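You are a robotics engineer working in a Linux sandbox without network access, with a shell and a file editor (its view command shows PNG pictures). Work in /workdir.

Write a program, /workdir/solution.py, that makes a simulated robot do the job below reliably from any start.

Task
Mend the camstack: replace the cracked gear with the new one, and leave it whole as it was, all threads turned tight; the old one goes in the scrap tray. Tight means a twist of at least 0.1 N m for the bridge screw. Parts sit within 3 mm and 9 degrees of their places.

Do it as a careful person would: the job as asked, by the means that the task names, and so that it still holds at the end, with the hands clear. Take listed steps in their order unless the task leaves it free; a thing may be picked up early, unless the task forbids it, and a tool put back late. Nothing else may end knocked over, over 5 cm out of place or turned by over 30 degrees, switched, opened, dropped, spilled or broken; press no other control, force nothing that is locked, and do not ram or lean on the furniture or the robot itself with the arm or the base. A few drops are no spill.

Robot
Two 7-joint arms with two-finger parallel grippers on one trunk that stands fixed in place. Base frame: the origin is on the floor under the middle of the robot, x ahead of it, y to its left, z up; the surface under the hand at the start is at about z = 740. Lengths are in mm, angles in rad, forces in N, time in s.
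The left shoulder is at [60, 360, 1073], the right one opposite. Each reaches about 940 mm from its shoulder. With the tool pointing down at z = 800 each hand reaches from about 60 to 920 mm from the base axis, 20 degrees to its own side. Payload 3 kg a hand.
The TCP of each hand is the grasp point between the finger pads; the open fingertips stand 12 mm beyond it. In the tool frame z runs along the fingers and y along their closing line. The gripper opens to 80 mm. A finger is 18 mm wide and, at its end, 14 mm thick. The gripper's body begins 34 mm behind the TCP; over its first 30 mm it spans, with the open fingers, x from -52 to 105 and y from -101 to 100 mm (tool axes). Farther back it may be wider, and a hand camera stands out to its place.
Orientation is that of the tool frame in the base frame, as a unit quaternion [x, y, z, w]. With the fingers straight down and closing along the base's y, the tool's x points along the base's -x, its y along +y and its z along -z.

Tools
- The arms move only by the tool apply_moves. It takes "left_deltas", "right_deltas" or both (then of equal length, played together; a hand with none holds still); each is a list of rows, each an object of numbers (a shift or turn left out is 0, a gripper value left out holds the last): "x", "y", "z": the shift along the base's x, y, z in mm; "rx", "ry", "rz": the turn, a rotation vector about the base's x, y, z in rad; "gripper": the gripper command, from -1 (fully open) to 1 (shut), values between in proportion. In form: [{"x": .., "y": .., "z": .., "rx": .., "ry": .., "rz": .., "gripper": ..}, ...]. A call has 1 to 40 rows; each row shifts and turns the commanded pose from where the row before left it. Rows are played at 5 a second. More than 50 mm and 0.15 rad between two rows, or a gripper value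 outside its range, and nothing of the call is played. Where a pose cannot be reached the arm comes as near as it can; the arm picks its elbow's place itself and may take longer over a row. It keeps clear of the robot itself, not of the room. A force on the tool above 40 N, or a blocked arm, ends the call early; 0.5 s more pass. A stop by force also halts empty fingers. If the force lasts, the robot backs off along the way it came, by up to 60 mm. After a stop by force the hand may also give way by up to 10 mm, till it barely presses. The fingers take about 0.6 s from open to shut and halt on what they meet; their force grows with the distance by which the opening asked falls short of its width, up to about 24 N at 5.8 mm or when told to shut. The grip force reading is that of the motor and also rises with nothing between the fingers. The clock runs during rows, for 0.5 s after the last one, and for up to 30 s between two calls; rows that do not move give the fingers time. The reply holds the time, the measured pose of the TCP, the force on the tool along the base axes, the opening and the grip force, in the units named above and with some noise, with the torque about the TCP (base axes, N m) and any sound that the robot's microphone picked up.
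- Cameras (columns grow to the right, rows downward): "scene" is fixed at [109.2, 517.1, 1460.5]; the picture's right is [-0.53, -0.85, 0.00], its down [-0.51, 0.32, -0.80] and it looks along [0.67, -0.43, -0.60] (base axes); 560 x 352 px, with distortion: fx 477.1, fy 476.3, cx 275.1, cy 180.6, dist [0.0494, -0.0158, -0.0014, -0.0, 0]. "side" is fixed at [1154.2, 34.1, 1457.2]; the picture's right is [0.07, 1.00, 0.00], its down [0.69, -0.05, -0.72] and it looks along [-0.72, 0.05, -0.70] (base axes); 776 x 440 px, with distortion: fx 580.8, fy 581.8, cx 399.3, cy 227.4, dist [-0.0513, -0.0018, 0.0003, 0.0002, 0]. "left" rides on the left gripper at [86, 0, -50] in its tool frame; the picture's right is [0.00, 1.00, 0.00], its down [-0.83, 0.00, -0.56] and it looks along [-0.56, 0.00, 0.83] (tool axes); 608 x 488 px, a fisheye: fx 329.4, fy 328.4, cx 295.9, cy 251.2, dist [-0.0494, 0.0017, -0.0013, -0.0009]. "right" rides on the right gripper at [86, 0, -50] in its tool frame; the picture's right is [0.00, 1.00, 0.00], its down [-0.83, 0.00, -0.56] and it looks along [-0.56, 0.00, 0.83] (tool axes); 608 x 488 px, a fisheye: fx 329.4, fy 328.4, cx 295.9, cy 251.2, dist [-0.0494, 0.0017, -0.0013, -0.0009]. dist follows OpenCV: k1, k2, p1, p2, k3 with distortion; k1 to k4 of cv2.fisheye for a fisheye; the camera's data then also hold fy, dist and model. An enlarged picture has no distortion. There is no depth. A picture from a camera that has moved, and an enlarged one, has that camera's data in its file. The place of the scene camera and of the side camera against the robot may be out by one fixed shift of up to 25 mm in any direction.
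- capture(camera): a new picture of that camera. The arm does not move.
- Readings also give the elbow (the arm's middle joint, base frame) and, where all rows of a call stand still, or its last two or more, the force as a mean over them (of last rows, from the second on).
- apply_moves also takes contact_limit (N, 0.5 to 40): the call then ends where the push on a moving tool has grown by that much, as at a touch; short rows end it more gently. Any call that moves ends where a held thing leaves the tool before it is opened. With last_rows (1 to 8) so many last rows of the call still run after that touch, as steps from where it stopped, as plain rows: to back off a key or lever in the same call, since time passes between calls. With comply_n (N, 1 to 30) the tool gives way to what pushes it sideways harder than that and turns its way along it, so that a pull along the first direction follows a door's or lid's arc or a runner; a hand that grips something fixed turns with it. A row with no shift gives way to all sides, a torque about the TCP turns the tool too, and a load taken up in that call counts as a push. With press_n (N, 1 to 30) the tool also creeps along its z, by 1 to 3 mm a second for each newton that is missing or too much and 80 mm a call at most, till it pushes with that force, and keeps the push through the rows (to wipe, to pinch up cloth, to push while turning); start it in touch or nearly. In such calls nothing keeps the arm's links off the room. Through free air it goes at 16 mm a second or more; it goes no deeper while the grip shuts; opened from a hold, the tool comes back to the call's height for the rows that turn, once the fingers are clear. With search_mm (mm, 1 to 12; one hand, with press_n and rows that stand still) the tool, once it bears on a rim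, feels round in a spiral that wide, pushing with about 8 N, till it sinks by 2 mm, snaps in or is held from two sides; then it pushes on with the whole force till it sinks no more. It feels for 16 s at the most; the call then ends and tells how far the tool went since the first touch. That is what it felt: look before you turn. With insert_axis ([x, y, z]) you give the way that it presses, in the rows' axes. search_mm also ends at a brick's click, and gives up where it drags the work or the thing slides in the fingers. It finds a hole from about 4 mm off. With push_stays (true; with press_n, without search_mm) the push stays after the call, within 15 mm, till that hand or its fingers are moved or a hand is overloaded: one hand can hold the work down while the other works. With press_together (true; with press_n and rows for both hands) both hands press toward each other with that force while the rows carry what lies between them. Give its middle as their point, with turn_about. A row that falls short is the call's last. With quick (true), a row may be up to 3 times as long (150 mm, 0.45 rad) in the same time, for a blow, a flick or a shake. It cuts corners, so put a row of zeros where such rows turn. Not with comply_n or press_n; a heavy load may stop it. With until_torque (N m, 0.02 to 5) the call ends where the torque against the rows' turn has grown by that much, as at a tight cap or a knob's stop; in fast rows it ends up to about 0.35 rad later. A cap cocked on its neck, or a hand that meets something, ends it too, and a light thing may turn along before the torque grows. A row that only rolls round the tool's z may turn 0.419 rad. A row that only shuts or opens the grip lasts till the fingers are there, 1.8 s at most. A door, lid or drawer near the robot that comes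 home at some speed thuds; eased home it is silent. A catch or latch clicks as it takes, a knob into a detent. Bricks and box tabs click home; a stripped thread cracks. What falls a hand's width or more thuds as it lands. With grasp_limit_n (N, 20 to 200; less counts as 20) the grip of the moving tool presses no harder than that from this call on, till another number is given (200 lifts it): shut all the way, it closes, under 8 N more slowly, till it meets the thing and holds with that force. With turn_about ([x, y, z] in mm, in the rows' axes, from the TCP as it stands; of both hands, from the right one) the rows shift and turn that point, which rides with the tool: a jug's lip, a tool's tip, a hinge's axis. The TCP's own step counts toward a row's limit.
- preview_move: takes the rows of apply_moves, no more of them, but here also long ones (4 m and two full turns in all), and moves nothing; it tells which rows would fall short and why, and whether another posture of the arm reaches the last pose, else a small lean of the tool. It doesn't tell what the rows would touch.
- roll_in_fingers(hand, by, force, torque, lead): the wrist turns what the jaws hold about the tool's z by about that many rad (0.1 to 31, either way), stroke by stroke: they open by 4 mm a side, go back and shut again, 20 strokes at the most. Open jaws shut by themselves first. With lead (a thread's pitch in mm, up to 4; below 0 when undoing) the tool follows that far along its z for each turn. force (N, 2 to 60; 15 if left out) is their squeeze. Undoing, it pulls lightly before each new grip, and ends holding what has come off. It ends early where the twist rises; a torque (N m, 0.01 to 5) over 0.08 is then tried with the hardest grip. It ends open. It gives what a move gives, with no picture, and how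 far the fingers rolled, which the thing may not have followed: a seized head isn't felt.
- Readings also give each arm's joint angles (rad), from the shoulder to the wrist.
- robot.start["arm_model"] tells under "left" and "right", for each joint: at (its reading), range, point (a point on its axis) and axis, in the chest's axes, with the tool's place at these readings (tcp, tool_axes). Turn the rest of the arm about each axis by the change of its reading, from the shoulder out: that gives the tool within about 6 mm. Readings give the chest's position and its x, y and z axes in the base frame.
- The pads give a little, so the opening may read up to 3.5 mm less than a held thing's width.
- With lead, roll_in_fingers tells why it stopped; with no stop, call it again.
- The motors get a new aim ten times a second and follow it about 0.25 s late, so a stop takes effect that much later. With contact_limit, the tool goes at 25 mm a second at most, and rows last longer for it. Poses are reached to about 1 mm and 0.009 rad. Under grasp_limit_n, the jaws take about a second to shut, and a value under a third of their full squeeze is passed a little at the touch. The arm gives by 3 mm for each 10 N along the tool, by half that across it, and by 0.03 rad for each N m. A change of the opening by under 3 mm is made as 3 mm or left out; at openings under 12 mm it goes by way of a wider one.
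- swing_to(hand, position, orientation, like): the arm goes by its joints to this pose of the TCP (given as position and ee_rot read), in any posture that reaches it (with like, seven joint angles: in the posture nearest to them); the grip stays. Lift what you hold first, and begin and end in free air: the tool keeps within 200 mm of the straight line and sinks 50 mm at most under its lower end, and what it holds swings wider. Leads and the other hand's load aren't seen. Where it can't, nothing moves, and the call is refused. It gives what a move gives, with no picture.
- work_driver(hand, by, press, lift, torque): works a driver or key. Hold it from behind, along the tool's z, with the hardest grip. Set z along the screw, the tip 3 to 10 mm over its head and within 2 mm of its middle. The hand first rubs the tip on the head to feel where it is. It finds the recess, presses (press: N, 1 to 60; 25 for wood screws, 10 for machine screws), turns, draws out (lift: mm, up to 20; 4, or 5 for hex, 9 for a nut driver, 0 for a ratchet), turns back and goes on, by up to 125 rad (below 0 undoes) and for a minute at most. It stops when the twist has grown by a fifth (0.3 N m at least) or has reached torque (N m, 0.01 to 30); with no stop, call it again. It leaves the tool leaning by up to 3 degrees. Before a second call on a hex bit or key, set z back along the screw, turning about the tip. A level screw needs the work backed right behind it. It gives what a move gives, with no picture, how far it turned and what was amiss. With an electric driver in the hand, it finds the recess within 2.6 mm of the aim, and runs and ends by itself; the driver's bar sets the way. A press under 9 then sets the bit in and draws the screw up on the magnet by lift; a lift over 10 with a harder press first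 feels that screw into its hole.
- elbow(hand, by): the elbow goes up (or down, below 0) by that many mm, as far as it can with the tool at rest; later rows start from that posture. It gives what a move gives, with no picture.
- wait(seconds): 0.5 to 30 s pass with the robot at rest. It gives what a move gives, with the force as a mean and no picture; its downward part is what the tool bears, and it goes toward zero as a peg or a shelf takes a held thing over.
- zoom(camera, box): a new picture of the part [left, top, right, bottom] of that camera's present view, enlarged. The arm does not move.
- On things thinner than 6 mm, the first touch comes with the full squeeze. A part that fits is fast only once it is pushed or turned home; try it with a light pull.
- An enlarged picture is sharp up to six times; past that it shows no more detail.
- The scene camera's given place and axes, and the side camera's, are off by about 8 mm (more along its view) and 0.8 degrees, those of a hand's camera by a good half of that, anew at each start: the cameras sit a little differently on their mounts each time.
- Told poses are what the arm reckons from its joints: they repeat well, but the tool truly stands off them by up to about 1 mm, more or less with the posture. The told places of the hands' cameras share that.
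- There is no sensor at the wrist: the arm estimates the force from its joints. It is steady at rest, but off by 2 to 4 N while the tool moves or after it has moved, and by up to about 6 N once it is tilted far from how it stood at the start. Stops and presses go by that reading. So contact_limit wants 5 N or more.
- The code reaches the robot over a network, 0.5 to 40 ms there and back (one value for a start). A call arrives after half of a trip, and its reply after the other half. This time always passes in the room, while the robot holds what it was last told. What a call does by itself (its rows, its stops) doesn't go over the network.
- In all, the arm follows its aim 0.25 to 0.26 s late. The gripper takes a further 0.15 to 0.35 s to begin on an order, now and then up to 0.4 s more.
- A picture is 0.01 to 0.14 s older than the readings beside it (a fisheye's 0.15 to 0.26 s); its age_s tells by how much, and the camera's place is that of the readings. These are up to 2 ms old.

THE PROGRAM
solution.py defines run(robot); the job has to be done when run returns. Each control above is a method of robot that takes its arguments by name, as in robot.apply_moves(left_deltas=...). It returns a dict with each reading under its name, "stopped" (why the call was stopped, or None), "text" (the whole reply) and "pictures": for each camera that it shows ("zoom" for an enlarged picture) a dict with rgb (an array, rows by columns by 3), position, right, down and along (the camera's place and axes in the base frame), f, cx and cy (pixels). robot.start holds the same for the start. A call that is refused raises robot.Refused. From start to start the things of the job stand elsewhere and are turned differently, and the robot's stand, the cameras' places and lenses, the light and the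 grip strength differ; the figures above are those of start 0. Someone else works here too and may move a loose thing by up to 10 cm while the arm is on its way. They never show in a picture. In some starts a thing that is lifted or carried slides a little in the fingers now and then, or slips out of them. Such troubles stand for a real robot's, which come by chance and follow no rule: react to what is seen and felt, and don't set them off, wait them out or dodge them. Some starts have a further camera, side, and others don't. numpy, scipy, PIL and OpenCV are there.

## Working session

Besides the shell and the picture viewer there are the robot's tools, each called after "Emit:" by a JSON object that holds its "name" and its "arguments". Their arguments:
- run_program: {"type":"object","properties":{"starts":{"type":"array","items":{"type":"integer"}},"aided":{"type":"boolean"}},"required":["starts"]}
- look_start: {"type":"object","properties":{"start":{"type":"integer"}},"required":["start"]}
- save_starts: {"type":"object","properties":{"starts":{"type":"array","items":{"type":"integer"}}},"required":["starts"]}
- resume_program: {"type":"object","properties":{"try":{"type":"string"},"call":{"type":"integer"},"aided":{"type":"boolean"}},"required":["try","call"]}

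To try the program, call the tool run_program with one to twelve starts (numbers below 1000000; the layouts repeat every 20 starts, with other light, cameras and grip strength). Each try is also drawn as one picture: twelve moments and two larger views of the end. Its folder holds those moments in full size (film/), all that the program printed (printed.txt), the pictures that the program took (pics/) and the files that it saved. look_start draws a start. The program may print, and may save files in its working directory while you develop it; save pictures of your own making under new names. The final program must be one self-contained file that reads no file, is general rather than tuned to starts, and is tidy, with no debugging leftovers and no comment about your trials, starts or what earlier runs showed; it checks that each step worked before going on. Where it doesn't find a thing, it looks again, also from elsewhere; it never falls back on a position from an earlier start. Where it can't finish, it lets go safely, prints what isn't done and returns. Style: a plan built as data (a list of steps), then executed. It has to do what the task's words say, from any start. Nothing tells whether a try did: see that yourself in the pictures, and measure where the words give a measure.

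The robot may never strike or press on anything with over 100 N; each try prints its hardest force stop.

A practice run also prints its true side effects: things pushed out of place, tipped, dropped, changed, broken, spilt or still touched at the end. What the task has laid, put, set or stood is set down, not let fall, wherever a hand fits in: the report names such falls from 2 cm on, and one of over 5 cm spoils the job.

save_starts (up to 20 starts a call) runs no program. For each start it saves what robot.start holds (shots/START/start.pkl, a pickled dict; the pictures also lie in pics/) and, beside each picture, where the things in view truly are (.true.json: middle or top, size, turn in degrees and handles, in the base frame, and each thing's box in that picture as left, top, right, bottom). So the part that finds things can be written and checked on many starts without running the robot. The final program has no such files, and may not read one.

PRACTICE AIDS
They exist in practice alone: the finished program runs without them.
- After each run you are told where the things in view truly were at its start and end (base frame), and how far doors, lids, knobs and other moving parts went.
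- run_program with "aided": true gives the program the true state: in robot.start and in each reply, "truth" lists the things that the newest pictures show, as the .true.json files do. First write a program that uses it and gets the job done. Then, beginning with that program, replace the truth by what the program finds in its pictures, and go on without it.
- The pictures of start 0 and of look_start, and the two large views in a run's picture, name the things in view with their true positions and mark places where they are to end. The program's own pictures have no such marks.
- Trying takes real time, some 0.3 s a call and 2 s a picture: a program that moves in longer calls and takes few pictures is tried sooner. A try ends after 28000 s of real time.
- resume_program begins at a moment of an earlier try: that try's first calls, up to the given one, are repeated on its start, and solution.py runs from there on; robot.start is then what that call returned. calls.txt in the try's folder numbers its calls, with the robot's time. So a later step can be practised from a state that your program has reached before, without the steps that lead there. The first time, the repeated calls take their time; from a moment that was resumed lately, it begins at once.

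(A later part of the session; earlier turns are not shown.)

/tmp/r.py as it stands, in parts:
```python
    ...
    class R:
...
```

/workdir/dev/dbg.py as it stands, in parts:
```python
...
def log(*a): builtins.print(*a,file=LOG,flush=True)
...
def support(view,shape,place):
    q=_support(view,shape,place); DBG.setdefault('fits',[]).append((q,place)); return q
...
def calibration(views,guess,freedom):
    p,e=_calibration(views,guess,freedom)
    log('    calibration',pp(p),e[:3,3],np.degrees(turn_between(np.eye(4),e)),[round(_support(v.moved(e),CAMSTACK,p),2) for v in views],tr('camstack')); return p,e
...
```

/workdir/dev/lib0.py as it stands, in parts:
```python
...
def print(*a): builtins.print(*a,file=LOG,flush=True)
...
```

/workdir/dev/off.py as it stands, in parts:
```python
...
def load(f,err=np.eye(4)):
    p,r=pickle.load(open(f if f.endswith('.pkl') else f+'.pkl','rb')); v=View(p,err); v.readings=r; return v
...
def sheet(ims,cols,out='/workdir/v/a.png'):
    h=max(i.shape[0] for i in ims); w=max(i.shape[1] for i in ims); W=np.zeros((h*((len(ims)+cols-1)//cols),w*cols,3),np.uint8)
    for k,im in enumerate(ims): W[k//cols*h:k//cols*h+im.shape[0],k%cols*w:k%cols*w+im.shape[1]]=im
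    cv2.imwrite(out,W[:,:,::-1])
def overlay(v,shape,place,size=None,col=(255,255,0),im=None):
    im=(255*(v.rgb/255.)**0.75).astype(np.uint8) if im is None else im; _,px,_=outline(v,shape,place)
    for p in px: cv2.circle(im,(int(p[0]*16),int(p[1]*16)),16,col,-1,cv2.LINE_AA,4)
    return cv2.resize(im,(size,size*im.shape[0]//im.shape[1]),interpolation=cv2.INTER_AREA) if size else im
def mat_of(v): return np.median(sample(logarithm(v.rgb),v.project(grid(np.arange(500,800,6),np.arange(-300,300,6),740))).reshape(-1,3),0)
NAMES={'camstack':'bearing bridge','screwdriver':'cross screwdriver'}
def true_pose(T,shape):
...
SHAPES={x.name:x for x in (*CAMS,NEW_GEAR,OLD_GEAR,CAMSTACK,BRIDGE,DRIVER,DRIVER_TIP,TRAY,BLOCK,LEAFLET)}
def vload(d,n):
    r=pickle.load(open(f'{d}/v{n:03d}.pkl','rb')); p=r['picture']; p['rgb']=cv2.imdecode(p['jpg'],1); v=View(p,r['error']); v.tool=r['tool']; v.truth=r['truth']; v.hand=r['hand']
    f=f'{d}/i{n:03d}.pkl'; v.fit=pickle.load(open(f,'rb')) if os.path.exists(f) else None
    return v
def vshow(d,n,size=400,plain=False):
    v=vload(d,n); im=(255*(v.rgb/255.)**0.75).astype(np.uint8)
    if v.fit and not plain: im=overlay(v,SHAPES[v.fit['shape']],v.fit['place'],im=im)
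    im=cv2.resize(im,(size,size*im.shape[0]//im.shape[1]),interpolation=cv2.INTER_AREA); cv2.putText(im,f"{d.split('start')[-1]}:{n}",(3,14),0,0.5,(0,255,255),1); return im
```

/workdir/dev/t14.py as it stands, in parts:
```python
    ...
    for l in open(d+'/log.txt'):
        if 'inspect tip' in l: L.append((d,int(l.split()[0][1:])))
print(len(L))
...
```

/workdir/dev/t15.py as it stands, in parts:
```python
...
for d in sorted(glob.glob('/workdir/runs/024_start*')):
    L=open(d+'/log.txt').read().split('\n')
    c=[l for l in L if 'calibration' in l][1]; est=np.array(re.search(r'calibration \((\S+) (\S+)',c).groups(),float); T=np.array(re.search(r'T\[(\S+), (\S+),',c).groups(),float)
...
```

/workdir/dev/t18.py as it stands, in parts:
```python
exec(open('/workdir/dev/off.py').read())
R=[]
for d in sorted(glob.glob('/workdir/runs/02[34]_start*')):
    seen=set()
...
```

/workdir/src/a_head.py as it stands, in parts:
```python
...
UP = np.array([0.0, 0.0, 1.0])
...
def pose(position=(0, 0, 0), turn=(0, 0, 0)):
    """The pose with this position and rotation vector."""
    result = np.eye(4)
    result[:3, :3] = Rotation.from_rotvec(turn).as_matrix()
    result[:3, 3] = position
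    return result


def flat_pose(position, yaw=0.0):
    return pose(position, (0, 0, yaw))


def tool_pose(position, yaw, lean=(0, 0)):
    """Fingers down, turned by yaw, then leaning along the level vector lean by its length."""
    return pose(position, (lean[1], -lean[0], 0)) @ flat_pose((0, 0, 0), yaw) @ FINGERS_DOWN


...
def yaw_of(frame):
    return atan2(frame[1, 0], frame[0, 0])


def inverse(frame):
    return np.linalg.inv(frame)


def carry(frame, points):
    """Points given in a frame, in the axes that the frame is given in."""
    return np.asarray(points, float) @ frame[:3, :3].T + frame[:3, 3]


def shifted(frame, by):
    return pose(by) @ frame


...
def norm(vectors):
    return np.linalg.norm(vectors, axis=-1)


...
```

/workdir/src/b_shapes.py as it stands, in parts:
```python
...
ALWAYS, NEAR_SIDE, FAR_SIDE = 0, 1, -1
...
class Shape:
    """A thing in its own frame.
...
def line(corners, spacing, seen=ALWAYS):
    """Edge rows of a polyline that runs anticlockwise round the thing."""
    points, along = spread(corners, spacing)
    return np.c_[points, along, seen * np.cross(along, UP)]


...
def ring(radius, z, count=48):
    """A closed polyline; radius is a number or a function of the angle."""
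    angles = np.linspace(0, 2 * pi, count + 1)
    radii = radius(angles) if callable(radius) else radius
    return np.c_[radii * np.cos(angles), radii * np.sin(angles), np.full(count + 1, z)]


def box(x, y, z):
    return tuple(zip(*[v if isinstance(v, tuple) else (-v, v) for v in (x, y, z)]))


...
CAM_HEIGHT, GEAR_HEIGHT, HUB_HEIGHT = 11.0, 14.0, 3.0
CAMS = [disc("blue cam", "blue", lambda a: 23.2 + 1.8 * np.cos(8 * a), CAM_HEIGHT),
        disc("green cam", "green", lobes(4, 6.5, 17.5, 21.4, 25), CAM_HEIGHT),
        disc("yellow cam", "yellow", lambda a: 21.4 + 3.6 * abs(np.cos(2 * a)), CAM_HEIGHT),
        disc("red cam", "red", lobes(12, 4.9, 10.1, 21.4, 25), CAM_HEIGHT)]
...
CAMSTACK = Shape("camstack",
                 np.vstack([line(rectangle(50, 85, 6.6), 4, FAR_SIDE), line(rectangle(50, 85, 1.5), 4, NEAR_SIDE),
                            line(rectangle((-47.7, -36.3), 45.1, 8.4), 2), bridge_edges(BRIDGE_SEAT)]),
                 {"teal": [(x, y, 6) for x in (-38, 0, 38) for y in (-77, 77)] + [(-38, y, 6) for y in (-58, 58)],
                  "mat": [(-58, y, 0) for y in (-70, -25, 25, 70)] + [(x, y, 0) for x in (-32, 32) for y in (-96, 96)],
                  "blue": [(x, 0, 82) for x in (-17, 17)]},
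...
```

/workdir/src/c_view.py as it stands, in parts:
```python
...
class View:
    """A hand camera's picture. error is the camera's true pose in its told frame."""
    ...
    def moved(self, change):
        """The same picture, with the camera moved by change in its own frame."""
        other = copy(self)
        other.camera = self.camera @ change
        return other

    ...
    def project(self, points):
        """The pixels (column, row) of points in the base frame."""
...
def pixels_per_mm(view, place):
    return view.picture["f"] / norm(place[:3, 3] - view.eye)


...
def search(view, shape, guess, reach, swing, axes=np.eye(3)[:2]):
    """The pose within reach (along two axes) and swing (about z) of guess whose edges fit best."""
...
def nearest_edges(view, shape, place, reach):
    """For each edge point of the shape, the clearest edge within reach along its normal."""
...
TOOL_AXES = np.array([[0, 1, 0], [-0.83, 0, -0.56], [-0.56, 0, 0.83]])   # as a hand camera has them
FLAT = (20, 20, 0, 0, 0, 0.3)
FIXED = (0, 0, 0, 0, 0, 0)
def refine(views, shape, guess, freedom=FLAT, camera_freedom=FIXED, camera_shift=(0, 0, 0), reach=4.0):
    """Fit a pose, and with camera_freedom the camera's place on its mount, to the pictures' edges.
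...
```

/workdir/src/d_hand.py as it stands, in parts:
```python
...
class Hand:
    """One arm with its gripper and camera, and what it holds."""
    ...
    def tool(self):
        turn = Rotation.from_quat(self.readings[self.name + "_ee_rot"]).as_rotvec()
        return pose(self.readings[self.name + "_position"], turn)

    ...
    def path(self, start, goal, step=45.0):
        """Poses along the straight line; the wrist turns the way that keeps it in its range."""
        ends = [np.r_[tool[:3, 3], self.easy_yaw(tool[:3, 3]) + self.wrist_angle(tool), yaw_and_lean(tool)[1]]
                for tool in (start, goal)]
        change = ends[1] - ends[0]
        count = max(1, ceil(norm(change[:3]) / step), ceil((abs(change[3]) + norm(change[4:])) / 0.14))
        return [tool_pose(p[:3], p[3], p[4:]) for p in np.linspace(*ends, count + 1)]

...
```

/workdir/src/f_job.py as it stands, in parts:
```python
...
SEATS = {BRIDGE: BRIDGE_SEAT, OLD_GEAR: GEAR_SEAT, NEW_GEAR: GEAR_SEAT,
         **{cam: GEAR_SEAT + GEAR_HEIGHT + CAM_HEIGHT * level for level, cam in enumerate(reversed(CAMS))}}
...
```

View /workdir/v/a.png

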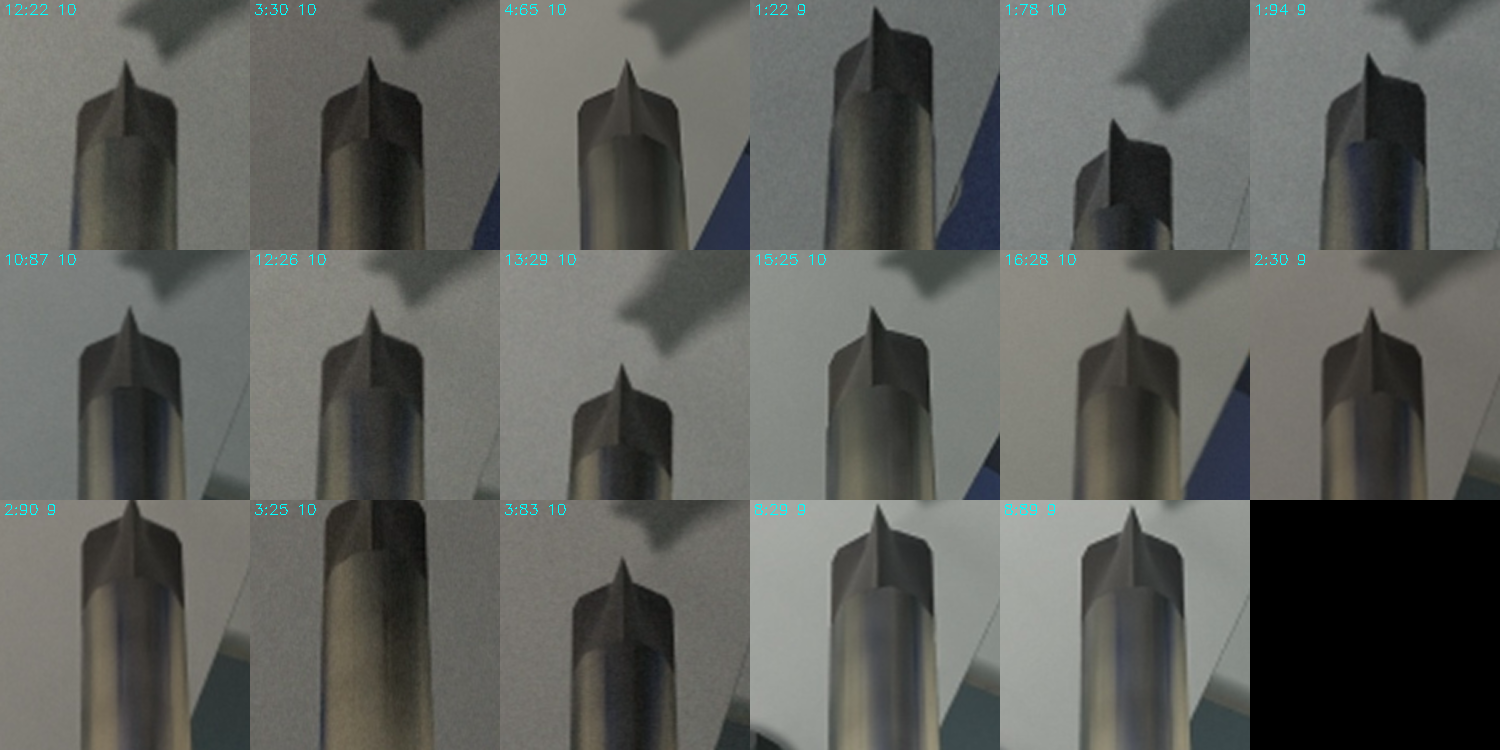

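```bash
cd /workdir; cat > dev/t19.py <<'EOF'
exec(open('/workdir/dev/off.py').read())
L=[]
for d in sorted(glob.glob('/workdir/runs/02[34]_start*')):
    for l in open(d+'/log.txt'):
        if 'inspect tip' in l: L.append((d,int(l.split()[0][1:])))
WING=[(2.9,-10),(2.9,-4.2),(2.5,-3),(0.6,-0.3)]
def mk():
    E=[line([(0,s*r,z) for r,z in WING],0.3) for s in (1,-1)]+[line([(2.6,0,-3),(0.7,s*0.55,-0.4)],0.3) for s in (1,-1)]
    E+=[line(ring(2.9,-14),0.35,NEAR_SIDE)]+[line([(0,s*2.9,-30),(0,s*2.9,-14)],2) for s in (1,-1)]
    return Shape('bit',np.vstack(E),{},[box(1,1,(-30,0))],0.2)
B=mk()
ims=[];R=[]
for d,n in L:
    v=vload(d,n); g=v.fit['guess']; tip=carry(g,(102,0,0))
    guess=shifted(v.tool,tip-v.tool[:3,3])
    best=None
    cell=0.4
    cands=[search(v,B,guess@flat_pose((0,0,0),y),8,0,v.tool[:3,:2].T) for y in (0,0.25,-0.25)]
    fits=[refine([v],B,c,(2,2,0,0,0,0.3))[0] for c in cands]; sc=[support(v,B,p) for p in fits]; p=fits[int(np.argmax(sc))]
    old=carry(v.fit['place'],(102,0,0)); I=inverse(v.tool)
    print(d.split('/')[-1],n,np.round(sc,2),'new',carry(I,p[:3,3]).round(1),'old-new',(carry(I,old)-carry(I,p[:3,3])).round(1)[:2],'guess-new',(carry(I,tip)-carry(I,p[:3,3])).round(1)[:2],'%.0f'%np.degrees(yaw_of(I@p)),'spread %.1f'%max(norm((f-p)[:3,3]) for f in fits))
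    c=v.project(carry(p,(0,0,-5))); s=pixels_per_mm(v,p); h=int(7*s)
    im=cv2.getRectSubPix(overlay(v,B,p),(2*h,2*h),tuple(map(float,c))); im=cv2.resize(im,(150,150),interpolation=cv2.INTER_CUBIC)
    cv2.putText(im,f"{d.split('start')[-1]}:{n}",(3,14),0,0.5,(0,255,255),1); ims.append(im)
sheet(ims,11)
EOF
time python3 dev/t19.py > /tmp/o.txt; awk 'NR%2==1' /tmp/o.txt | sed 's/_start/:/; s/  */ /g'
```

```text
023:12 22 [0.79 0.79 0.79] new [ 0.4 1.8 169.6] old-new [-0.7 -0. ] guess-new [-0.4 -0.1] -1 spread 0.0
023:2 21 [0.77 0.49 0.77] new [ 0.4 0.8 169.7] old-new [-1.1 -0.1] guess-new [-3.2 -0.2] -0 spread 0.9
023:3 30 [0.78 0.5 0.58] new [ 1.4 1.1 169.6] old-new [-1.1 0.1] guess-new [ 0.1 -0.6] -2 spread 0.9
023:4 22 [0.75 0.43 0.75] new [ 3.6 -0.4 169.7] old-new [-0.7 -0.1] guess-new [ 1.4 -0.3] -13 spread 1.1
023:4 65 [0.78 0.58 0.6 ] new [ 3. 0.4 169.6] old-new [-0.8 -0.2] guess-new [ 0.8 -0.5] -1 spread 0.9
024:0 29 [0.7 0.38 0.62] new [ 1.4 -0.7 169.6] old-new [-0.9 0. ] guess-new [ 0.5 -1.3] -8 spread 1.1
024:1 22 [0.57 0.35 0.72] new [ -0.2 2.6 169.6] old-new [-4.3 -0.4] guess-new [ 0.2 -1.8] -12 spread 1.1
024:1 30 [0.71 0.67 0.72] new [ 1.8 1.5 169.7] old-new [2.9 0.2] guess-new [ 0.5 -1.6] -8 spread 0.4
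024:1 78 [0.46 0.35 0.67] new [ 3.4 1.7 169.6] old-new [3. 0.2] guess-new [ 0.8 -1.8] -15 spread 1.5
024:1 86 [0.41 0.44 0.38] new [-22.1 -1. 170.1] old-new [5.7 0.1] guess-new [ 6.4 -0.5] 17 spread 1.3
024:1 94 [0.72 0.31 0.72] new [ 1. 0.7 169.7] old-new [-1.4 -0.1] guess-new [-6.1 -1.9] -10 spread 1.4
024:10 37 [0.55 0.44 0.53] new [ -2.6 0.2 169.6] old-new [ 1.5 -0.5] guess-new [-7.2 -1.1] 1 spread 0.8
024:10 87 [0.76 0.52 0.55] new [ 3.3 0.1 169.5] old-new [-1. -0.3] guess-new [ 0.4 -0.7] -0 spread 0.9
024:11 29 [0.73 0.41 0.73] new [ -1.1 0.2 169.7] old-new [-0.6 -0.4] guess-new [3.8 0.5] -7 spread 0.9
024:12 26 [0.78 0.47 0.78] new [ 3.6 0.9 169.4] old-new [-0.9 0.2] guess-new [ 0.6 -0.4] -1 spread 1.1
024:12 76 [0.78 0.46 0.55] new [ 2.9 0.4 169.4] old-new [ 2.4 -0. ] guess-new [1. 0.1] 0 spread 1.0
024:13 29 [0.75 0.44 0.59] new [ 1.9 -1. 169.4] old-new [2.6 0.1] guess-new [0.6 0.6] -1 spread 0.9
024:13 77 [0.77 0.76 0.62] new [ 5.2 -1.1 169.5] old-new [-0.9 0.1] guess-new [0.3 0.5] 1 spread 0.6
024:15 25 [0.71 0.43 0.71] new [ -1.8 0.2 169.7] old-new [-1.3 -0.3] guess-new [-3.7 -1.8] -8 spread 0.8
024:15 75 [0.77 0.57 0.64] new [ -2.6 0.1 170.1] old-new [-1.6 -0.2] guess-new [-8.9 -0.9] -1 spread 0.7
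024:16 28 [0.72 0.4 0.6 ] new [ 1.8 -0.8 169.5] old-new [-0.9 -0.3] guess-new [ 0.6 -1.9] -1 spread 0.9
024:2 22 [0.77 0.76 0.77] new [ 1.6 1.6 169.5] old-new [-4.5 -0.4] guess-new [-0.1 -0.2] -5 spread 0.0
024:2 30 [0.79 0.79 0.59] new [ 2. 0.2 169.5] old-new [-0.9 0.2] guess-new [ 1.1 -1.3] -1 spread 0.7
024:2 82 [0.78 0.51 0.59] new [ 2.8 0. 169.6] old-new [-5.3 -0.4] guess-new [ 0.5 -1.9] 0 spread 0.9
024:2 90 [0.77 0.77 0.67] new [ 2.6 0.4 169.5] old-new [-5.2 -0.4] guess-new [-0.1 -1.9] 0 spread 0.3
024:2 98 [0.77 0.77 0.57] new [ 2.9 -0.5 169.3] old-new [-5.3 -0.4] guess-new [-0.1 -1.1] 0 spread 0.7
024:3 25 [0.31 0.4 0.46] new [ -6.7 -1.2 170.1] old-new [-1.2 0.4] guess-new [-8.3 0.4] -8 spread 12.8
024:3 33 [0.77 0.51 0.62] new [ -1. -1.1 169.5] old-new [-1.4 0. ] guess-new [-6.9 -1.1] -2 spread 0.7
024:3 83 [0.76 0.49 0.6 ] new [ 2.4 -0.3 169.7] old-new [-0.9 0.1] guess-new [ 0.8 -1.5] -0 spread 0.9
024:5 26 [0.78 0.78 0.59] new [ 3.3 -1.5 169.4] old-new [-0.9 -0.2] guess-new [0.5 1.9] -2 spread 0.4
024:8 29 [0.75 0.44 0.75] new [ 2.9 0.8 169.4] old-new [-4.3 -0.5] guess-new [ 0.6 -1. ] -5 spread 1.1
024:8 81 [0.78 0.78 0.55] new [ 2.4 0.6 169.8] old-new [ 1.2 -0.1] guess-new [ 0.6 -0.8] 0 spread 0.4
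024:8 89 [0.78 0.54 0.55] new [ 3.2 0.6 169.5] old-new [-4.3 -0.4] guess-new [ 0.6 -1.1] 0 spread 0.9
real	0m27.775s
user	0m25.341s
sys	0m2.693s
```

View /workdir/v/a.png

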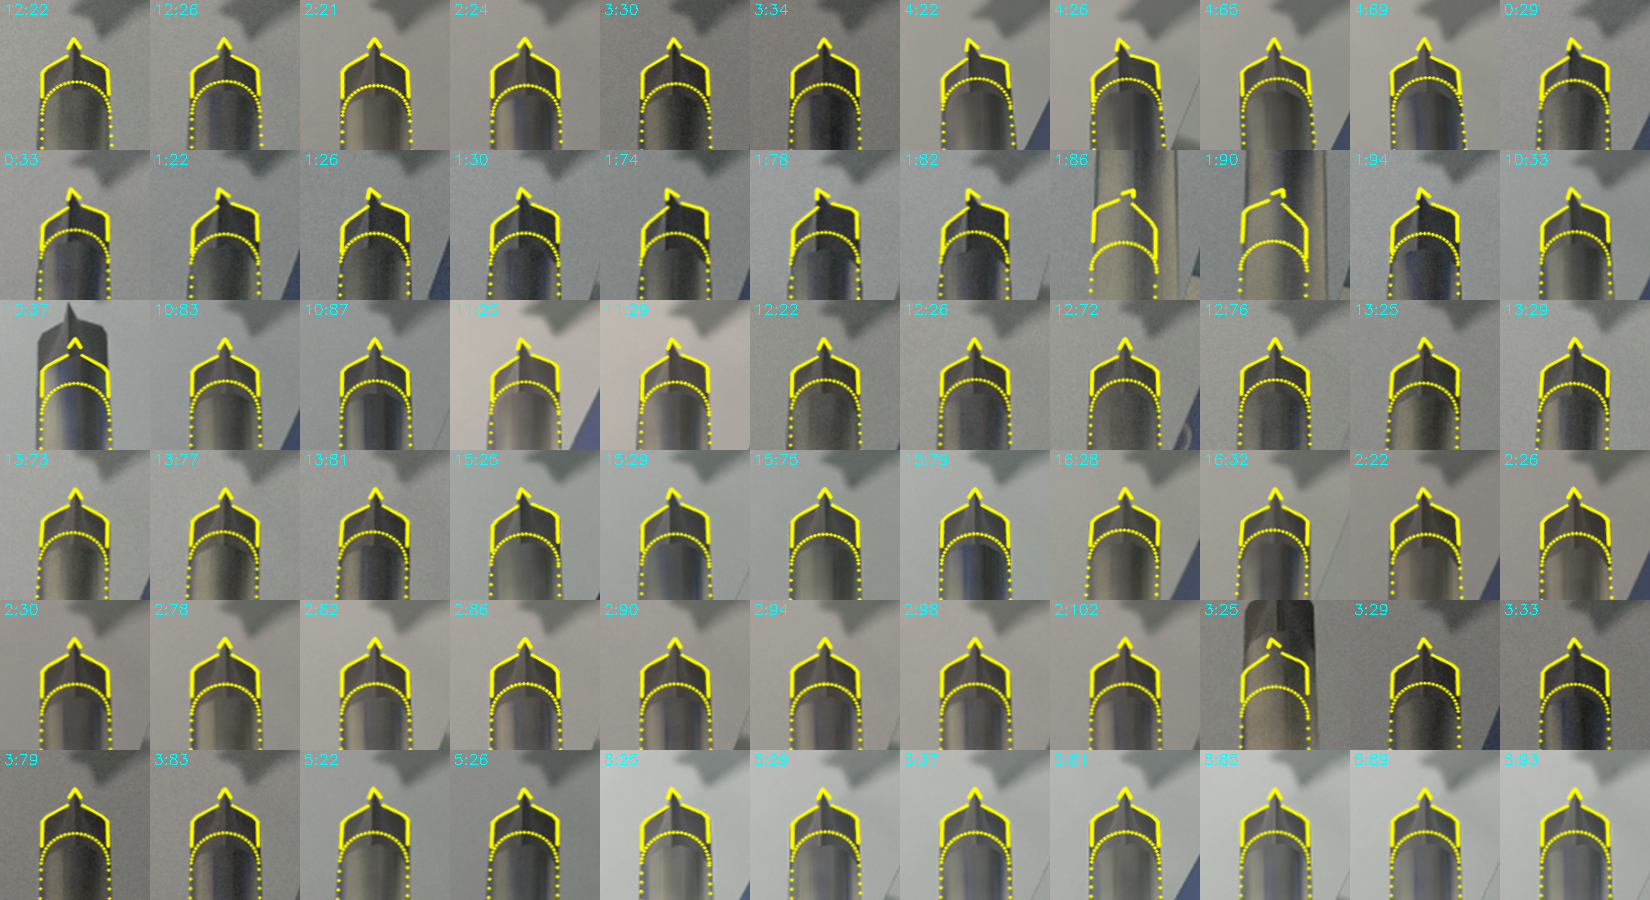

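```bash
cd /workdir; cat > dev/t20.py <<'EOF'
exec(open('/workdir/dev/off.py').read())
import re
from multiprocessing import Pool
def one(d):
    Ls=open(d+'/log.txt').read().split('\n'); out=[]
    if not os.path.exists(d+'/state10.pkl'): return ''
    st=pickle.load(open(d+'/state03.pkl','rb')); C=st['places']['camstack']; T=flat_pose([round((C[0,3]-30)/50)*50+30,round(C[1,3]/50)*50,C[2,3]],0)
    n0=[int(l.split()[0][1:]) for l in Ls if 'inspect camstack' in l and 'OK' in l][0]
    views=[vload(d,n0+1+k) for k in range(4)]; e0=st['hands'][0]['error']
    _,e1=calibration(views,T,FLAT); 
    _,e1=refine([v.moved(e1) for v in views],CAMSTACK,T,FIXED,(2,2,3,.004,.004,.002),reach=8)[0],e1@refine([v.moved(e1) for v in views],CAMSTACK,T,FIXED,(2,2,3,.004,.004,.002),reach=8)[1]
    s='%s cal-err %s %.2f |'%(d.split('/')[-1],(C-T)[:2,3].round(1),np.degrees(yaw_of(C)))
    for name in ('bridge','blue cam','green cam','yellow cam'):
        i=[k for k,l in enumerate(Ls) if l.startswith('   pick left '+name)]
        if not i: continue
        i=i[0]; mv=[l for l in Ls[i:i+14] if ' mv ' in l]; j=[k for k in range(i,i+20) if 'picked' in Ls[k]]
        if not j: continue
        l=Ls[j[0]-1]; g=np.array(re.search(r'mv \((\S+) (\S+) (\S+)',l).groups(),float)+np.array(re.search(r'err \[(.*?)\]',l).group(1).split(),float)
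        tool=tool_pose(g,-pi/2); held=inverse(tool)@shifted(T,UP*SEATS[SHAPES[name]])
        n=[int(l.split()[0][1:]) for l in Ls[j[0]:] if 'in tool' in l][0]; v=vload(d,n); r=[]
        for e in (e0,e1):
            w=View(v.picture,e); p=refine([w],SHAPES[name],search(w,SHAPES[name],v.tool@held,4,.05,v.tool[:3,:2].T),(5,5,5,.1,.1,.2))[0]
            r.append(((inverse(v.tool)@p)-held)[:3,3].round(1))
        s+=' %s %s>%s'%(name[:2],*r)
    return re.sub(' +',' ',s)
for s in Pool(8).map(one,sorted(glob.glob('/workdir/runs/02[34]_start*'))):
    if s: print(s)
EOF
nproc; time OMP_NUM_THREADS=1 python3 dev/t20.py
```

```text
2
023_start12 cal-err [-1.7 -1.1] -0.83 | br [ 2.1 -1. 0.8]>[-2. 0.7 0.4] bl [-2. -2. 2.7]>[-2.1 -0. -0.2] gr [ 0.7 -1.9 1.3]>[-2.1 0.7 -0. ] ye [ 1.6 -2.4 1.1]>[-1.6 0.4 -0. ]
023_start2 cal-err [-1. 0.4] -0.84 | br [1.7 0.5 2.7]>[-0.3 0.7 -0.2] bl [-1. -0.1 2.6]>[-0.1 0. -0.6] gr [-1.2 0.1 2.6]>[-0.3 0.3 -0.6] ye [-0.7 0.2 2.4]>[ 0.2 0.3 -0.8]
023_start3 cal-err [ 0.2 -0.2] -0.16 | br [2.4 2.1 0.4]>[ 3. -0.5 0.1] bl [-1. 1.5 -0.3]>[-0.8 1.1 -0.3] gr [-0.1 1.9 -0.3]>[ 0.1 1.4 -0.3] ye [-0.5 1.3 -0. ]>[-0.3 0.9 -0.1]
023_start4 cal-err [-0.5 -0.4] 0.06 | br [ 0.5 -0.4 -0.1]>[-0.1 0.1 -0.5] bl [-0.6 -0. -0.5]>[-0.6 0.4 -0.7] gr [-0.5 0.4 -0.5]>[-0.6 0.8 -0.8] ye [-0.6 0.5 -0.2]>[-0.7 1. -0.5]
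024_start0 cal-err [-0.1 -0.4] 0.27 | br [-1. 0.5 -0.6]>[-1.2 1.2 -0.3] bl [-0.9 -0.3 -0.8]>[-1.1 0.3 -0.5] gr [-1.3 -0.7 -0.5]>[-1.4 -0. -0.3] ye [-1.1 -0.3 -0.4]>[-1.2 0.4 -0.1]
024_start1 cal-err [1.6 1. ] 0.19 | br [ 0.2 2.6 -0.1]>[-0.1 0.9 0.1] bl [ 0.6 2.3 -0.5]>[ 0.3 0.7 -0.4] gr [ 0.5 3.5 -1.3]>[ 0.2 1.8 -1.1] ye [ 0.7 3.4 -0.7]>[ 0.4 1.7 -0.5]
024_start10 cal-err [0.6 0.9] 0.28 | br [ 1.7 1.2 -0.5]>[ 1.7 0.8 -0.4] bl [0.8 0.8 0.9]>[0.8 0.4 1. ] gr [ 0.1 1.2 -0.7]>[ 0.1 0.8 -0.5] ye [ 0.8 1.2 -1.1]>[ 0.9 0.8 -1. ]
024_start11 cal-err [-1. -0.4] -0.07 | br [ 1.2 -2.6 -1. ]>[ 1.1 -1.7 -1.1] bl [-1.8 -1.9 0.4]>[-2. -1. 0.4] gr [-1.2 -1.5 0.2]>[-1.5 -0.6 0.2] ye [-1.2 -1.9 0.5]>[-1.5 -1. 0.6]
024_start12 cal-err [-0.2 -0.8] 0.05 | br [-1.1 -0.8 0.1]>[-1.5 -0.4 0.5] bl [-1.7 -0.1 -0.7]>[-2.1 0.4 -0.3] gr [-1.1 -0.1 -0.5]>[-1.5 0.3 0. ] ye [-1.3 -0.4 -0.1]>[-1.7 0.1 0.3]
024_start13 cal-err [-1. -0.9] -0.12 | br [-0.8 -1.1 -0.3]>[-0.4 1.4 -0.4] bl [-0.2 -1.1 -0.5]>[ 0.1 1.3 -0.5] gr [ 0.3 -1.2 0.1]>[0.7 1.3 0. ] ye [ 0. -1.2 -0.9]>[ 0.4 1.3 -0.9]
024_start15 cal-err [ 0.2 -0.3] -0.14 | br [-0.7 1.1 0.7]>[-0.7 0.6 0.7] bl [-0. 2.5 -0. ]>[ 0.1 2. -0.1] gr [-0.3 1.7 0. ]>[-0.2 1.1 0. ] ye [-0.9 2.1 -0.4]>[-0.8 1.6 -0.5]
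024_start16 cal-err [0.8 1.9] 0.54 | br [2.2 3.1 0.6]>[2.6 1.4 0.7] bl [ 1. 2.6 -1.7]>[ 1.4 0.9 -1.6] gr [ 0.5 1.7 -1.3]>[ 0.9 0. -1.2] ye [ 1.2 2.1 -1.4]>[ 1.7 0.4 -1.3]
024_start2 cal-err [0.1 0. ] -0.11 | br [-0.9 0.6 0. ]>[-0.7 0.4 -0. ] bl [-0.9 1.3 -0.2]>[-0.8 1.1 -0.2] gr [-0.7 1.2 0.6]>[-0.6 0.9 0.6] ye [-1. 0.1 -0.8]>[-0.9 -0.1 -0.8]
024_start3 cal-err [ 0.2 -1.3] 0.39 | br [-1.5 0.4 0.8]>[-1. 0.1 0.6] bl [-1.7 -0.6 0.2]>[-1.2 -1. 0.1] gr [-1.9 -0. 0.2]>[-1.5 -0.3 -0. ] ye [-1.2 0.3 -0.2]>[-0.8 0. -0.4]
024_start5 cal-err [-1.2 0.1] 0.15 | br [ 1.2 -3.5 1. ]>[-0.6 -2.6 1.3] bl [ 0.7 -2.7 -1.6]>[-1.2 -1.8 -1.3] gr [ 0.7 -3. -0.3]>[-1.1 -2.1 0. ] ye [ 0.7 -2.7 -0.4]>[-1.1 -1.8 -0.1]
024_start8 cal-err [0.3 0.3] 0.20 | br [ 0.1 0.2 -0.3]>[ 0.3 0.1 -0.2] bl [ 0.8 2.4 -0.6]>[ 0.9 2.2 -0.5] gr [ 0.4 0.8 -0.2]>[ 0.5 0.7 -0.1] ye [ 0.8 0.4 -0.1]>[ 0.9 0.3 -0.1]
real	1m7.663s
user	1m54.246s
sys	0m18.192s
```

```bash
cd /workdir; cat > /tmp/f.py <<'EOF'
exec(open('/workdir/dev/off.py').read())
ims=[]
for s,h in ((0,'left'),(7,'right'),(12,'left')):
    r=pickle.load(open(f'/workdir/shots/{s}/start.pkl','rb')); im=r['pictures'][h]['rgb']; print(im.shape, r[h+'_grip_width'])
    ims.append(cv2.resize((255*(im[200:400,60:540]/255.)**.7).astype(np.uint8),None,fx=2.2,fy=2.2,interpolation=cv2.INTER_CUBIC))
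sheet(ims,1)
EOF
python3 /tmp/f.py; cat dev/t18.py | head -40
```

```text
(488, 608, 3) 80.0
(488, 608, 3) 80.0
(488, 608, 3) 80.1
exec(open('/workdir/dev/off.py').read())
R=[]
for d in sorted(glob.glob('/workdir/runs/02[34]_start*')):
    seen=set()
    for n in range(10,30):
        v=vload(d,n)
        if v.picture.get('model')!='fisheye' or v.hand in seen: continue
        seen.add(v.hand)
        ys=np.arange(34,60,0.1); zs=np.arange(-14,18,0.1); out=[]
        for sg in(-1,1):
            P=np.stack(np.broadcast_arrays(9.0,sg*ys[None,:],zs[:,None]),-1)
            im=sample(logarithm(v.rgb).mean(2),v.project(carry(v.tool,P)))
            gy=cv2.Sobel(blurred(im,3),-1,1,0); gz=cv2.Sobel(blurred(im,3),-1,0,1)
            a=gy[(zs>0)&(zs<8)].mean(0); a[(ys<46)|(ys>53.5)]=0; yo=ys[a.argmax()]
            b=gz[:,(ys>yo-6)&(ys<yo-1)].mean(1); t=b.copy(); t[zs<6]=0; zt=zs[t.argmax()]
            t=abs(b); t[(zs>zt-13)|(zs<zt-23)]=0; zr=zs[t.argmax()]
            out+=[yo,zt,zr]
        R.append(out); print(d[-7:],v.hand,np.round(out,1))
R=np.array(R); print(np.median(R,0),R.std(0), np.median(R[:,0]+R[:,3])/2, np.median(R[:,1]-R[:,2]),np.median(R[:,4]-R[:,5]))
```

View /workdir/v/a.png

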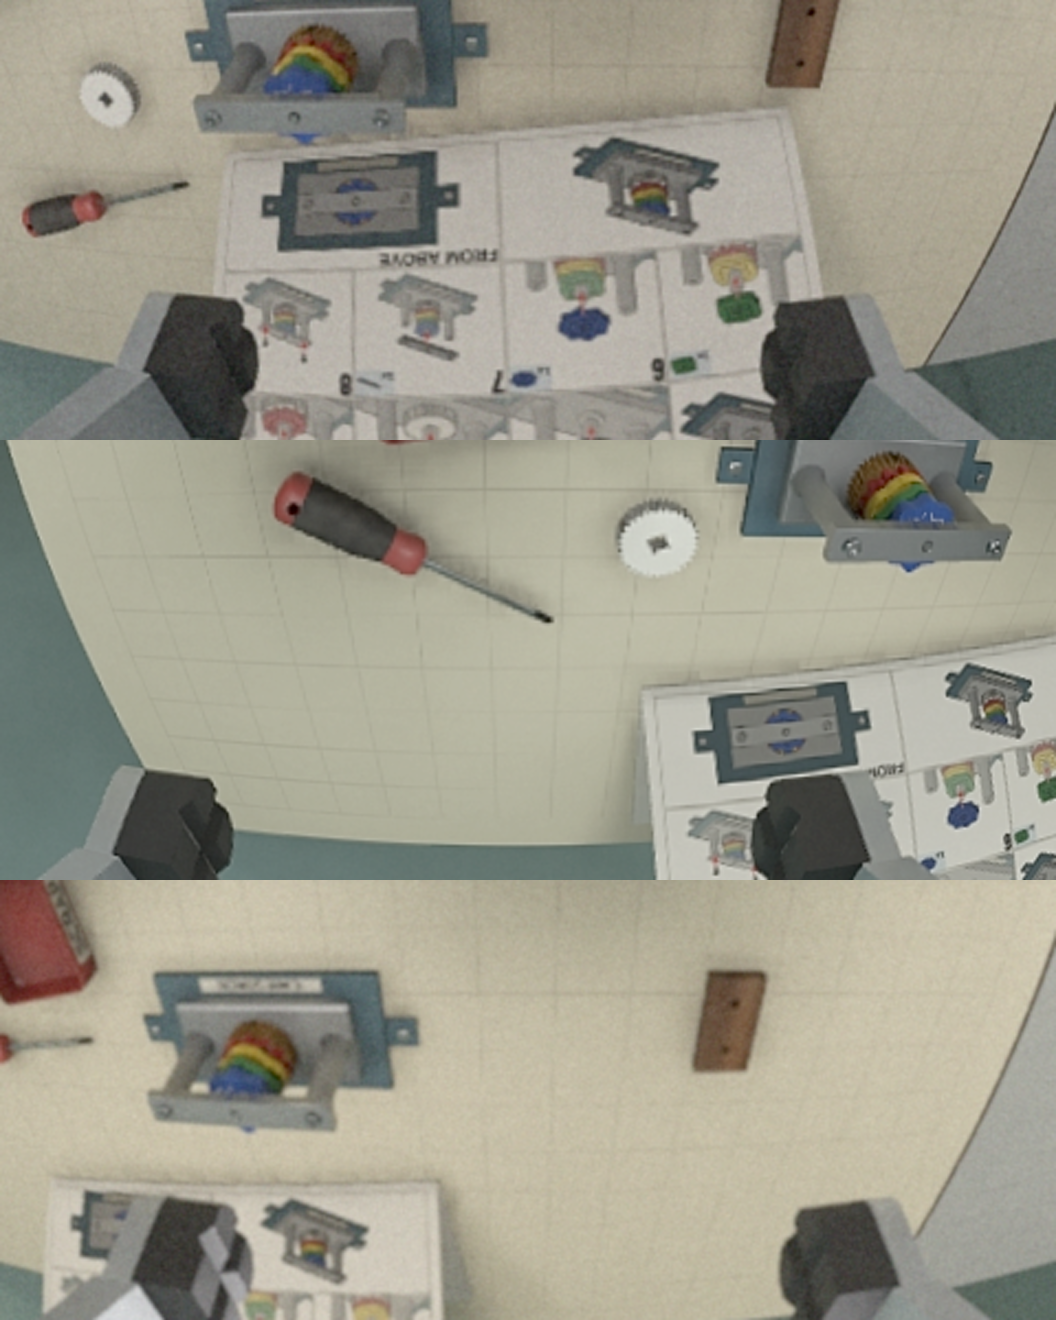

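```bash
cd /workdir; cat > dev/t21.py <<'EOF'
exec(open('/workdir/dev/off.py').read())
def pads(Y=49.1,Z=9.3,sp=0.4):
    return Shape('pads',np.vstack([line([(9,s*41.5,Z),(9,s*(Y+3),Z)],sp) for s in(1,-1)]+[line([(9,s*Y,Z-1),(9,s*Y,Z-17)],sp) for s in(1,-1)]+[line([(9,s*43,Z-18),(9,s*(Y-1),Z-18)],2*sp) for s in(1,-1)]),{},[box(1,1,1)],0.3)
PADS=pads()
def startview(s,h):
    r=pickle.load(open(f'/workdir/shots/{s}/start.pkl','rb')); hand=Hand(type('R',(),dict(start=r)),h,r); return View(r['pictures'][h]),hand.tool,r[h+'_grip_width']
def fit_pads(v,tool,P=PADS):
    ax=v.camera[:3,:2].T
    cands=[search(v,P,shifted(tool,v.camera[:3,2]*d),12,0,ax) for d in(0,5,-5,10,-10)]
    fits=[refine([v],P,c,(5,5,5,0,0,0.02),reach=5)[0] for c in cands]; sc=[support(v,P,p) for p in fits]
    return fits[int(np.argmax(sc))],sc
if __name__=='__main__':
    ims=[];R=[]
    for s in range(20):
        for h in('left','right'):
            v,tool,w=startview(s,h); p,sc=fit_pads(v,tool); d=inverse(tool)@p; R.append([*d[:3,3],np.degrees(yaw_of(d))])
            if h=='left': print(s,h,w,np.round(sc,2),np.round(R[-1],1))
            im=overlay(v,PADS,p); c=v.project(carry(p,[(9,-47,0),(9,47,0)]))
            ims.append(cv2.resize(np.hstack([cv2.getRectSubPix(im,(70,80),tuple(map(float,q))) for q in c]),None,fx=1.4,fy=1.4))
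    print(np.mean(R,0),np.std(R,0)); sheet(ims,8)
EOF
time python3 dev/t21.py
```

```text
0 left 80.0 [0.78 0.59 0.66 0.56 0.4 ] [ 2.3 -2.6  3.  -0. ]
1 left 80.0 [0.66 0.76 0.42 0.73 0.4 ] [-3.8 -0.9  4.3  0.3]
2 left 80.1 [0.37 0.71 0.56 0.6  0.33] [-6.5  1.   3.5 -0.1]
3 left 80.0 [0.61 0.68 0.83 0.71 0.73] [-0.6 -0.5 -7.3 -0.6]
4 left 80.0 [0.53 0.51 0.68 0.56 0.78] [ 7.   4.7 -5.4 -0.1]
5 left 79.9 [0.65 0.73 0.45 0.58 0.44] [-2.3 -2.9  3.9 -0.2]
6 left 80.0 [0.62 0.79 0.55 0.48 0.77] [-5.1 -2.9  0.1 -0.5]
7 left 80.0 [0.66 0.81 0.52 0.61 0.52] [-6.8 -9.6  0.5 -0.3]
8 left 79.9 [0.61 0.69 0.49 0.79 0.53] [-3.5  2.   7.2  0.1]
9 left 79.9 [0.74 0.64 0.52 0.5  0.56] [0.3 2.4 2.6 0. ]
10 left 80.0 [0.58 0.69 0.82 0.69 0.52] [ 3.6  2.  -1.8 -0.4]
11 left 79.9 [0.48 0.6  0.73 0.54 0.64] [ 4.5  0.1 -4.1  0.8]
12 left 80.1 [0.52 0.63 0.78 0.61 0.62] [ 3.6 -1.5 -3.2  0.4]
13 left 80.1 [0.75 0.52 0.74 0.68 0.43] [-0.8 -3.4 -3.2  0.7]
14 left 80.0 [0.51 0.62 0.75 0.58 0.48] [ 0.2  5.6 -3.  -0.2]
15 left 80.1 [0.74 0.48 0.6  0.69 0.44] [-0.7  1.9 -3.1  0.3]
16 left 80.0 [0.51 0.61 0.8  0.62 0.66] [ 5.8 -1.2 -2.3  0.3]
17 left 80.0 [0.57 0.6  0.76 0.61 0.65] [ 3.8  2.1 -4.1  0.3]
18 left 80.0 [0.82 0.54 0.66 0.61 0.53] [-0.  -0.6 -2.4  0.5]
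19 left 80.0 [0.52 0.46 0.74 0.54 0.54] [ 3.3 -0.9 -3.1 -0.1]
[ 0.07  0.41 -0.74  0.02] [3.9  3.   3.42 0.41]
real	0m23.125s
user	0m22.175s
sys	0m1.271s
```

View /workdir/v/a.png

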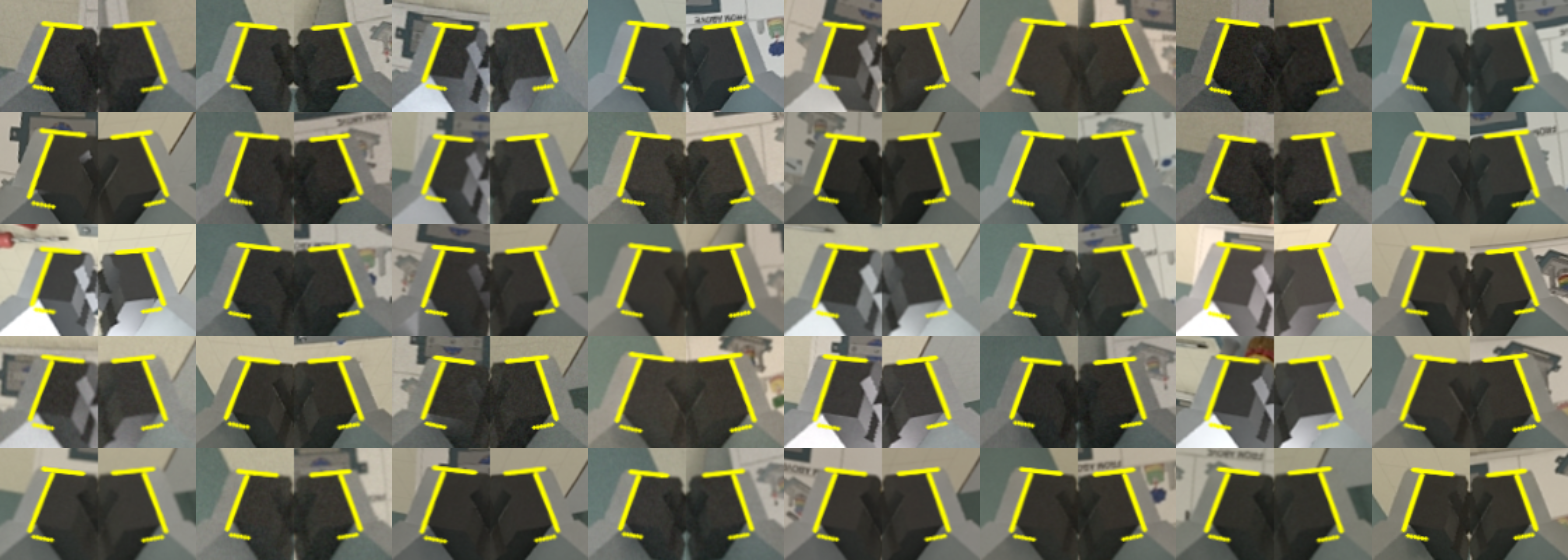

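```bash
cd /workdir; cat > dev/t22.py <<'EOF'
__name__='x'; exec(open('/workdir/dev/t21.py').read())
import re
from multiprocessing import Pool
def pad_error(v,tool):
    ax=v.camera[:3,:2].T
    fits=[refine([v],PADS,search(v,PADS,shifted(tool,v.camera[:3,2]*d),12,0,ax),(5,5,5,0,0,0.02),reach=8)[0] for d in(0,3,-3,6,-6,9,-9)]
    p=max(fits,key=lambda p:support(v,PADS,p)); return inverse(v.told)@tool@inverse(p)@v.told
def joint(views,guess,e,mount,free=FLAT):
    # turn about the TCP only
    tcp=inverse(mount@e)[:3,3]; lim=np.array([20,20,0.3,0.01,0.01])
    def unpack(x):
        x=x*lim; return guess@flat_pose((x[0],x[1],0),x[2]), e@pose(tcp)@pose(turn=TOOL_AXES@(x[3],x[4],0))@pose(-tcp)
    x=np.zeros(5)
    for width in np.geomspace(12,1.5,6)*0.5:
        p,c=unpack(x); M=[nearest_edges(View(v.picture,c),CAMSTACK,p,width) for v in views]
        def f(x):
            p,c=unpack(x); s=np.concatenate([((View(v.picture,c).project(carry(p,a))-b)*n).sum(1) for v,(a,b,n) in zip(views,M)])/(0.3*width)
            return np.r_[np.sign(s)*np.sqrt(np.log1p(s**2)),x]
        x=least_squares(f,x,method='lm',max_nfev=100).x
    return unpack(x)
def one(d):
    Ls=open(d+'/log.txt').read().split('\n'); out=[]
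    if not os.path.exists(d+'/state10.pkl'): return None
    st=pickle.load(open(d+'/state03.pkl','rb')); C=st['places']['camstack']; T=flat_pose([round((C[0,3]-30)/50)*50+30,round(C[1,3]/50)*50,C[2,3]],0)
    n0=[int(l.split()[0][1:]) for l in Ls if 'inspect camstack' in l and 'OK' in l][0]
    views=[vload(d,n0+1+k) for k in range(4)]; e0=st['hands'][0]['error']
    sv,tool,_=startview(int(d.split('start')[-1]),'left'); e1=pad_error(sv,tool)
    C2,e2=joint(views,C,e1,st['hands'][0]['mount'])
    P1=np.array([(refine([View(v.picture,e1)],CAMSTACK,T,reach=10)[0]-T)[:2,3] for v in views])
    s='%s cal %s %.2f joint %s %.2f padsonly %s|'%(d.split('/')[-1],(C-T)[:2,3].round(1),np.degrees(yaw_of(C)),(C2-T)[:2,3].round(1),np.degrees(yaw_of(C2)),abs(P1).max().round(1)); H=[];V=[]
    for name in ('blue cam','green cam','yellow cam'):
        i=[k for k,l in enumerate(Ls) if l.startswith('   pick left '+name)]
        if not i: continue
        i=i[0]; j=[k for k in range(i,i+20) if 'picked' in Ls[k]]
        if not j: continue
        l=Ls[j[0]-1]; g=np.array(re.search(r'mv \((\S+) (\S+) (\S+)',l).groups(),float)+np.array(re.search(r'err \[(.*?)\]',l).group(1).split(),float)
        S=SHAPES[name]; seat=shifted(T,UP*SEATS[S]); tool=tool_pose(g,-pi/2); held=inverse(tool)@seat
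        n=[int(l.split()[0][1:]) for l in Ls[j[0]:] if 'in tool' in l][0]; v=vload(d,n); hv=vload(d,[int(l.split()[0][1:]) for l in Ls[i:] if 'inspect' in l][0]); r=[];q=[]
        for e in (e0,e1,e2):
            w=View(v.picture,e); p=refine([w],S,search(w,S,v.tool@held,4,.05,v.tool[:3,:2].T),(5,5,5,.1,.1,.2))[0]
            r.append(((inverse(v.tool)@p)-held)[:3,3])
            w=View(hv.picture,e); p=refine([w],S.mounted,search(w,S.mounted,seat,3,.02))[0]; q.append((p-seat)[:2,3])
        H.append(r);V.append(q)
    H=np.mean(H,0);V=np.mean(V,0)
    return re.sub(' +',' ',s+' hand %s %s %s | hover %s %s %s'%(*H.round(1),*V.round(1))),H,V,np.r_[(C2-T)[:2,3],np.degrees(yaw_of(C2))]
R=[r for r in Pool(2).map(one,sorted(glob.glob('/workdir/runs/02[34]_start*'))) if r]
for r in R: print(r[0])
for k in(1,2,3): print(np.mean([r[k] for r in R],0).round(2).tolist(),np.std([r[k] for r in R],0).round(2).tolist())
EOF
time OMP_NUM_THREADS=1 python3 dev/t22.py
```

```text
Traceback (most recent call last):
  File "/workdir/dev/t22.py", line 1, in <module>
    __name__='x'; exec(open('/workdir/dev/t21.py').read())
                  ~~~~^^^^^^^^^^^^^^^^^^^^^^^^^^^^^^^^^^^^
  File "<string>", line 1, in <module>
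  File "<string>", line 3, in <module>
  File "/workdir/src/b_shapes.py", line 20, in <module>
    @dataclass(eq=False)
     ~~~~~~~~~^^^^^^^^^^
AttributeError: 'NoneType' object has no attribute '__dict__'. Did you mean: '__dir__'?

real	0m0.366s
user	0m0.329s
sys	0m0.024s
```

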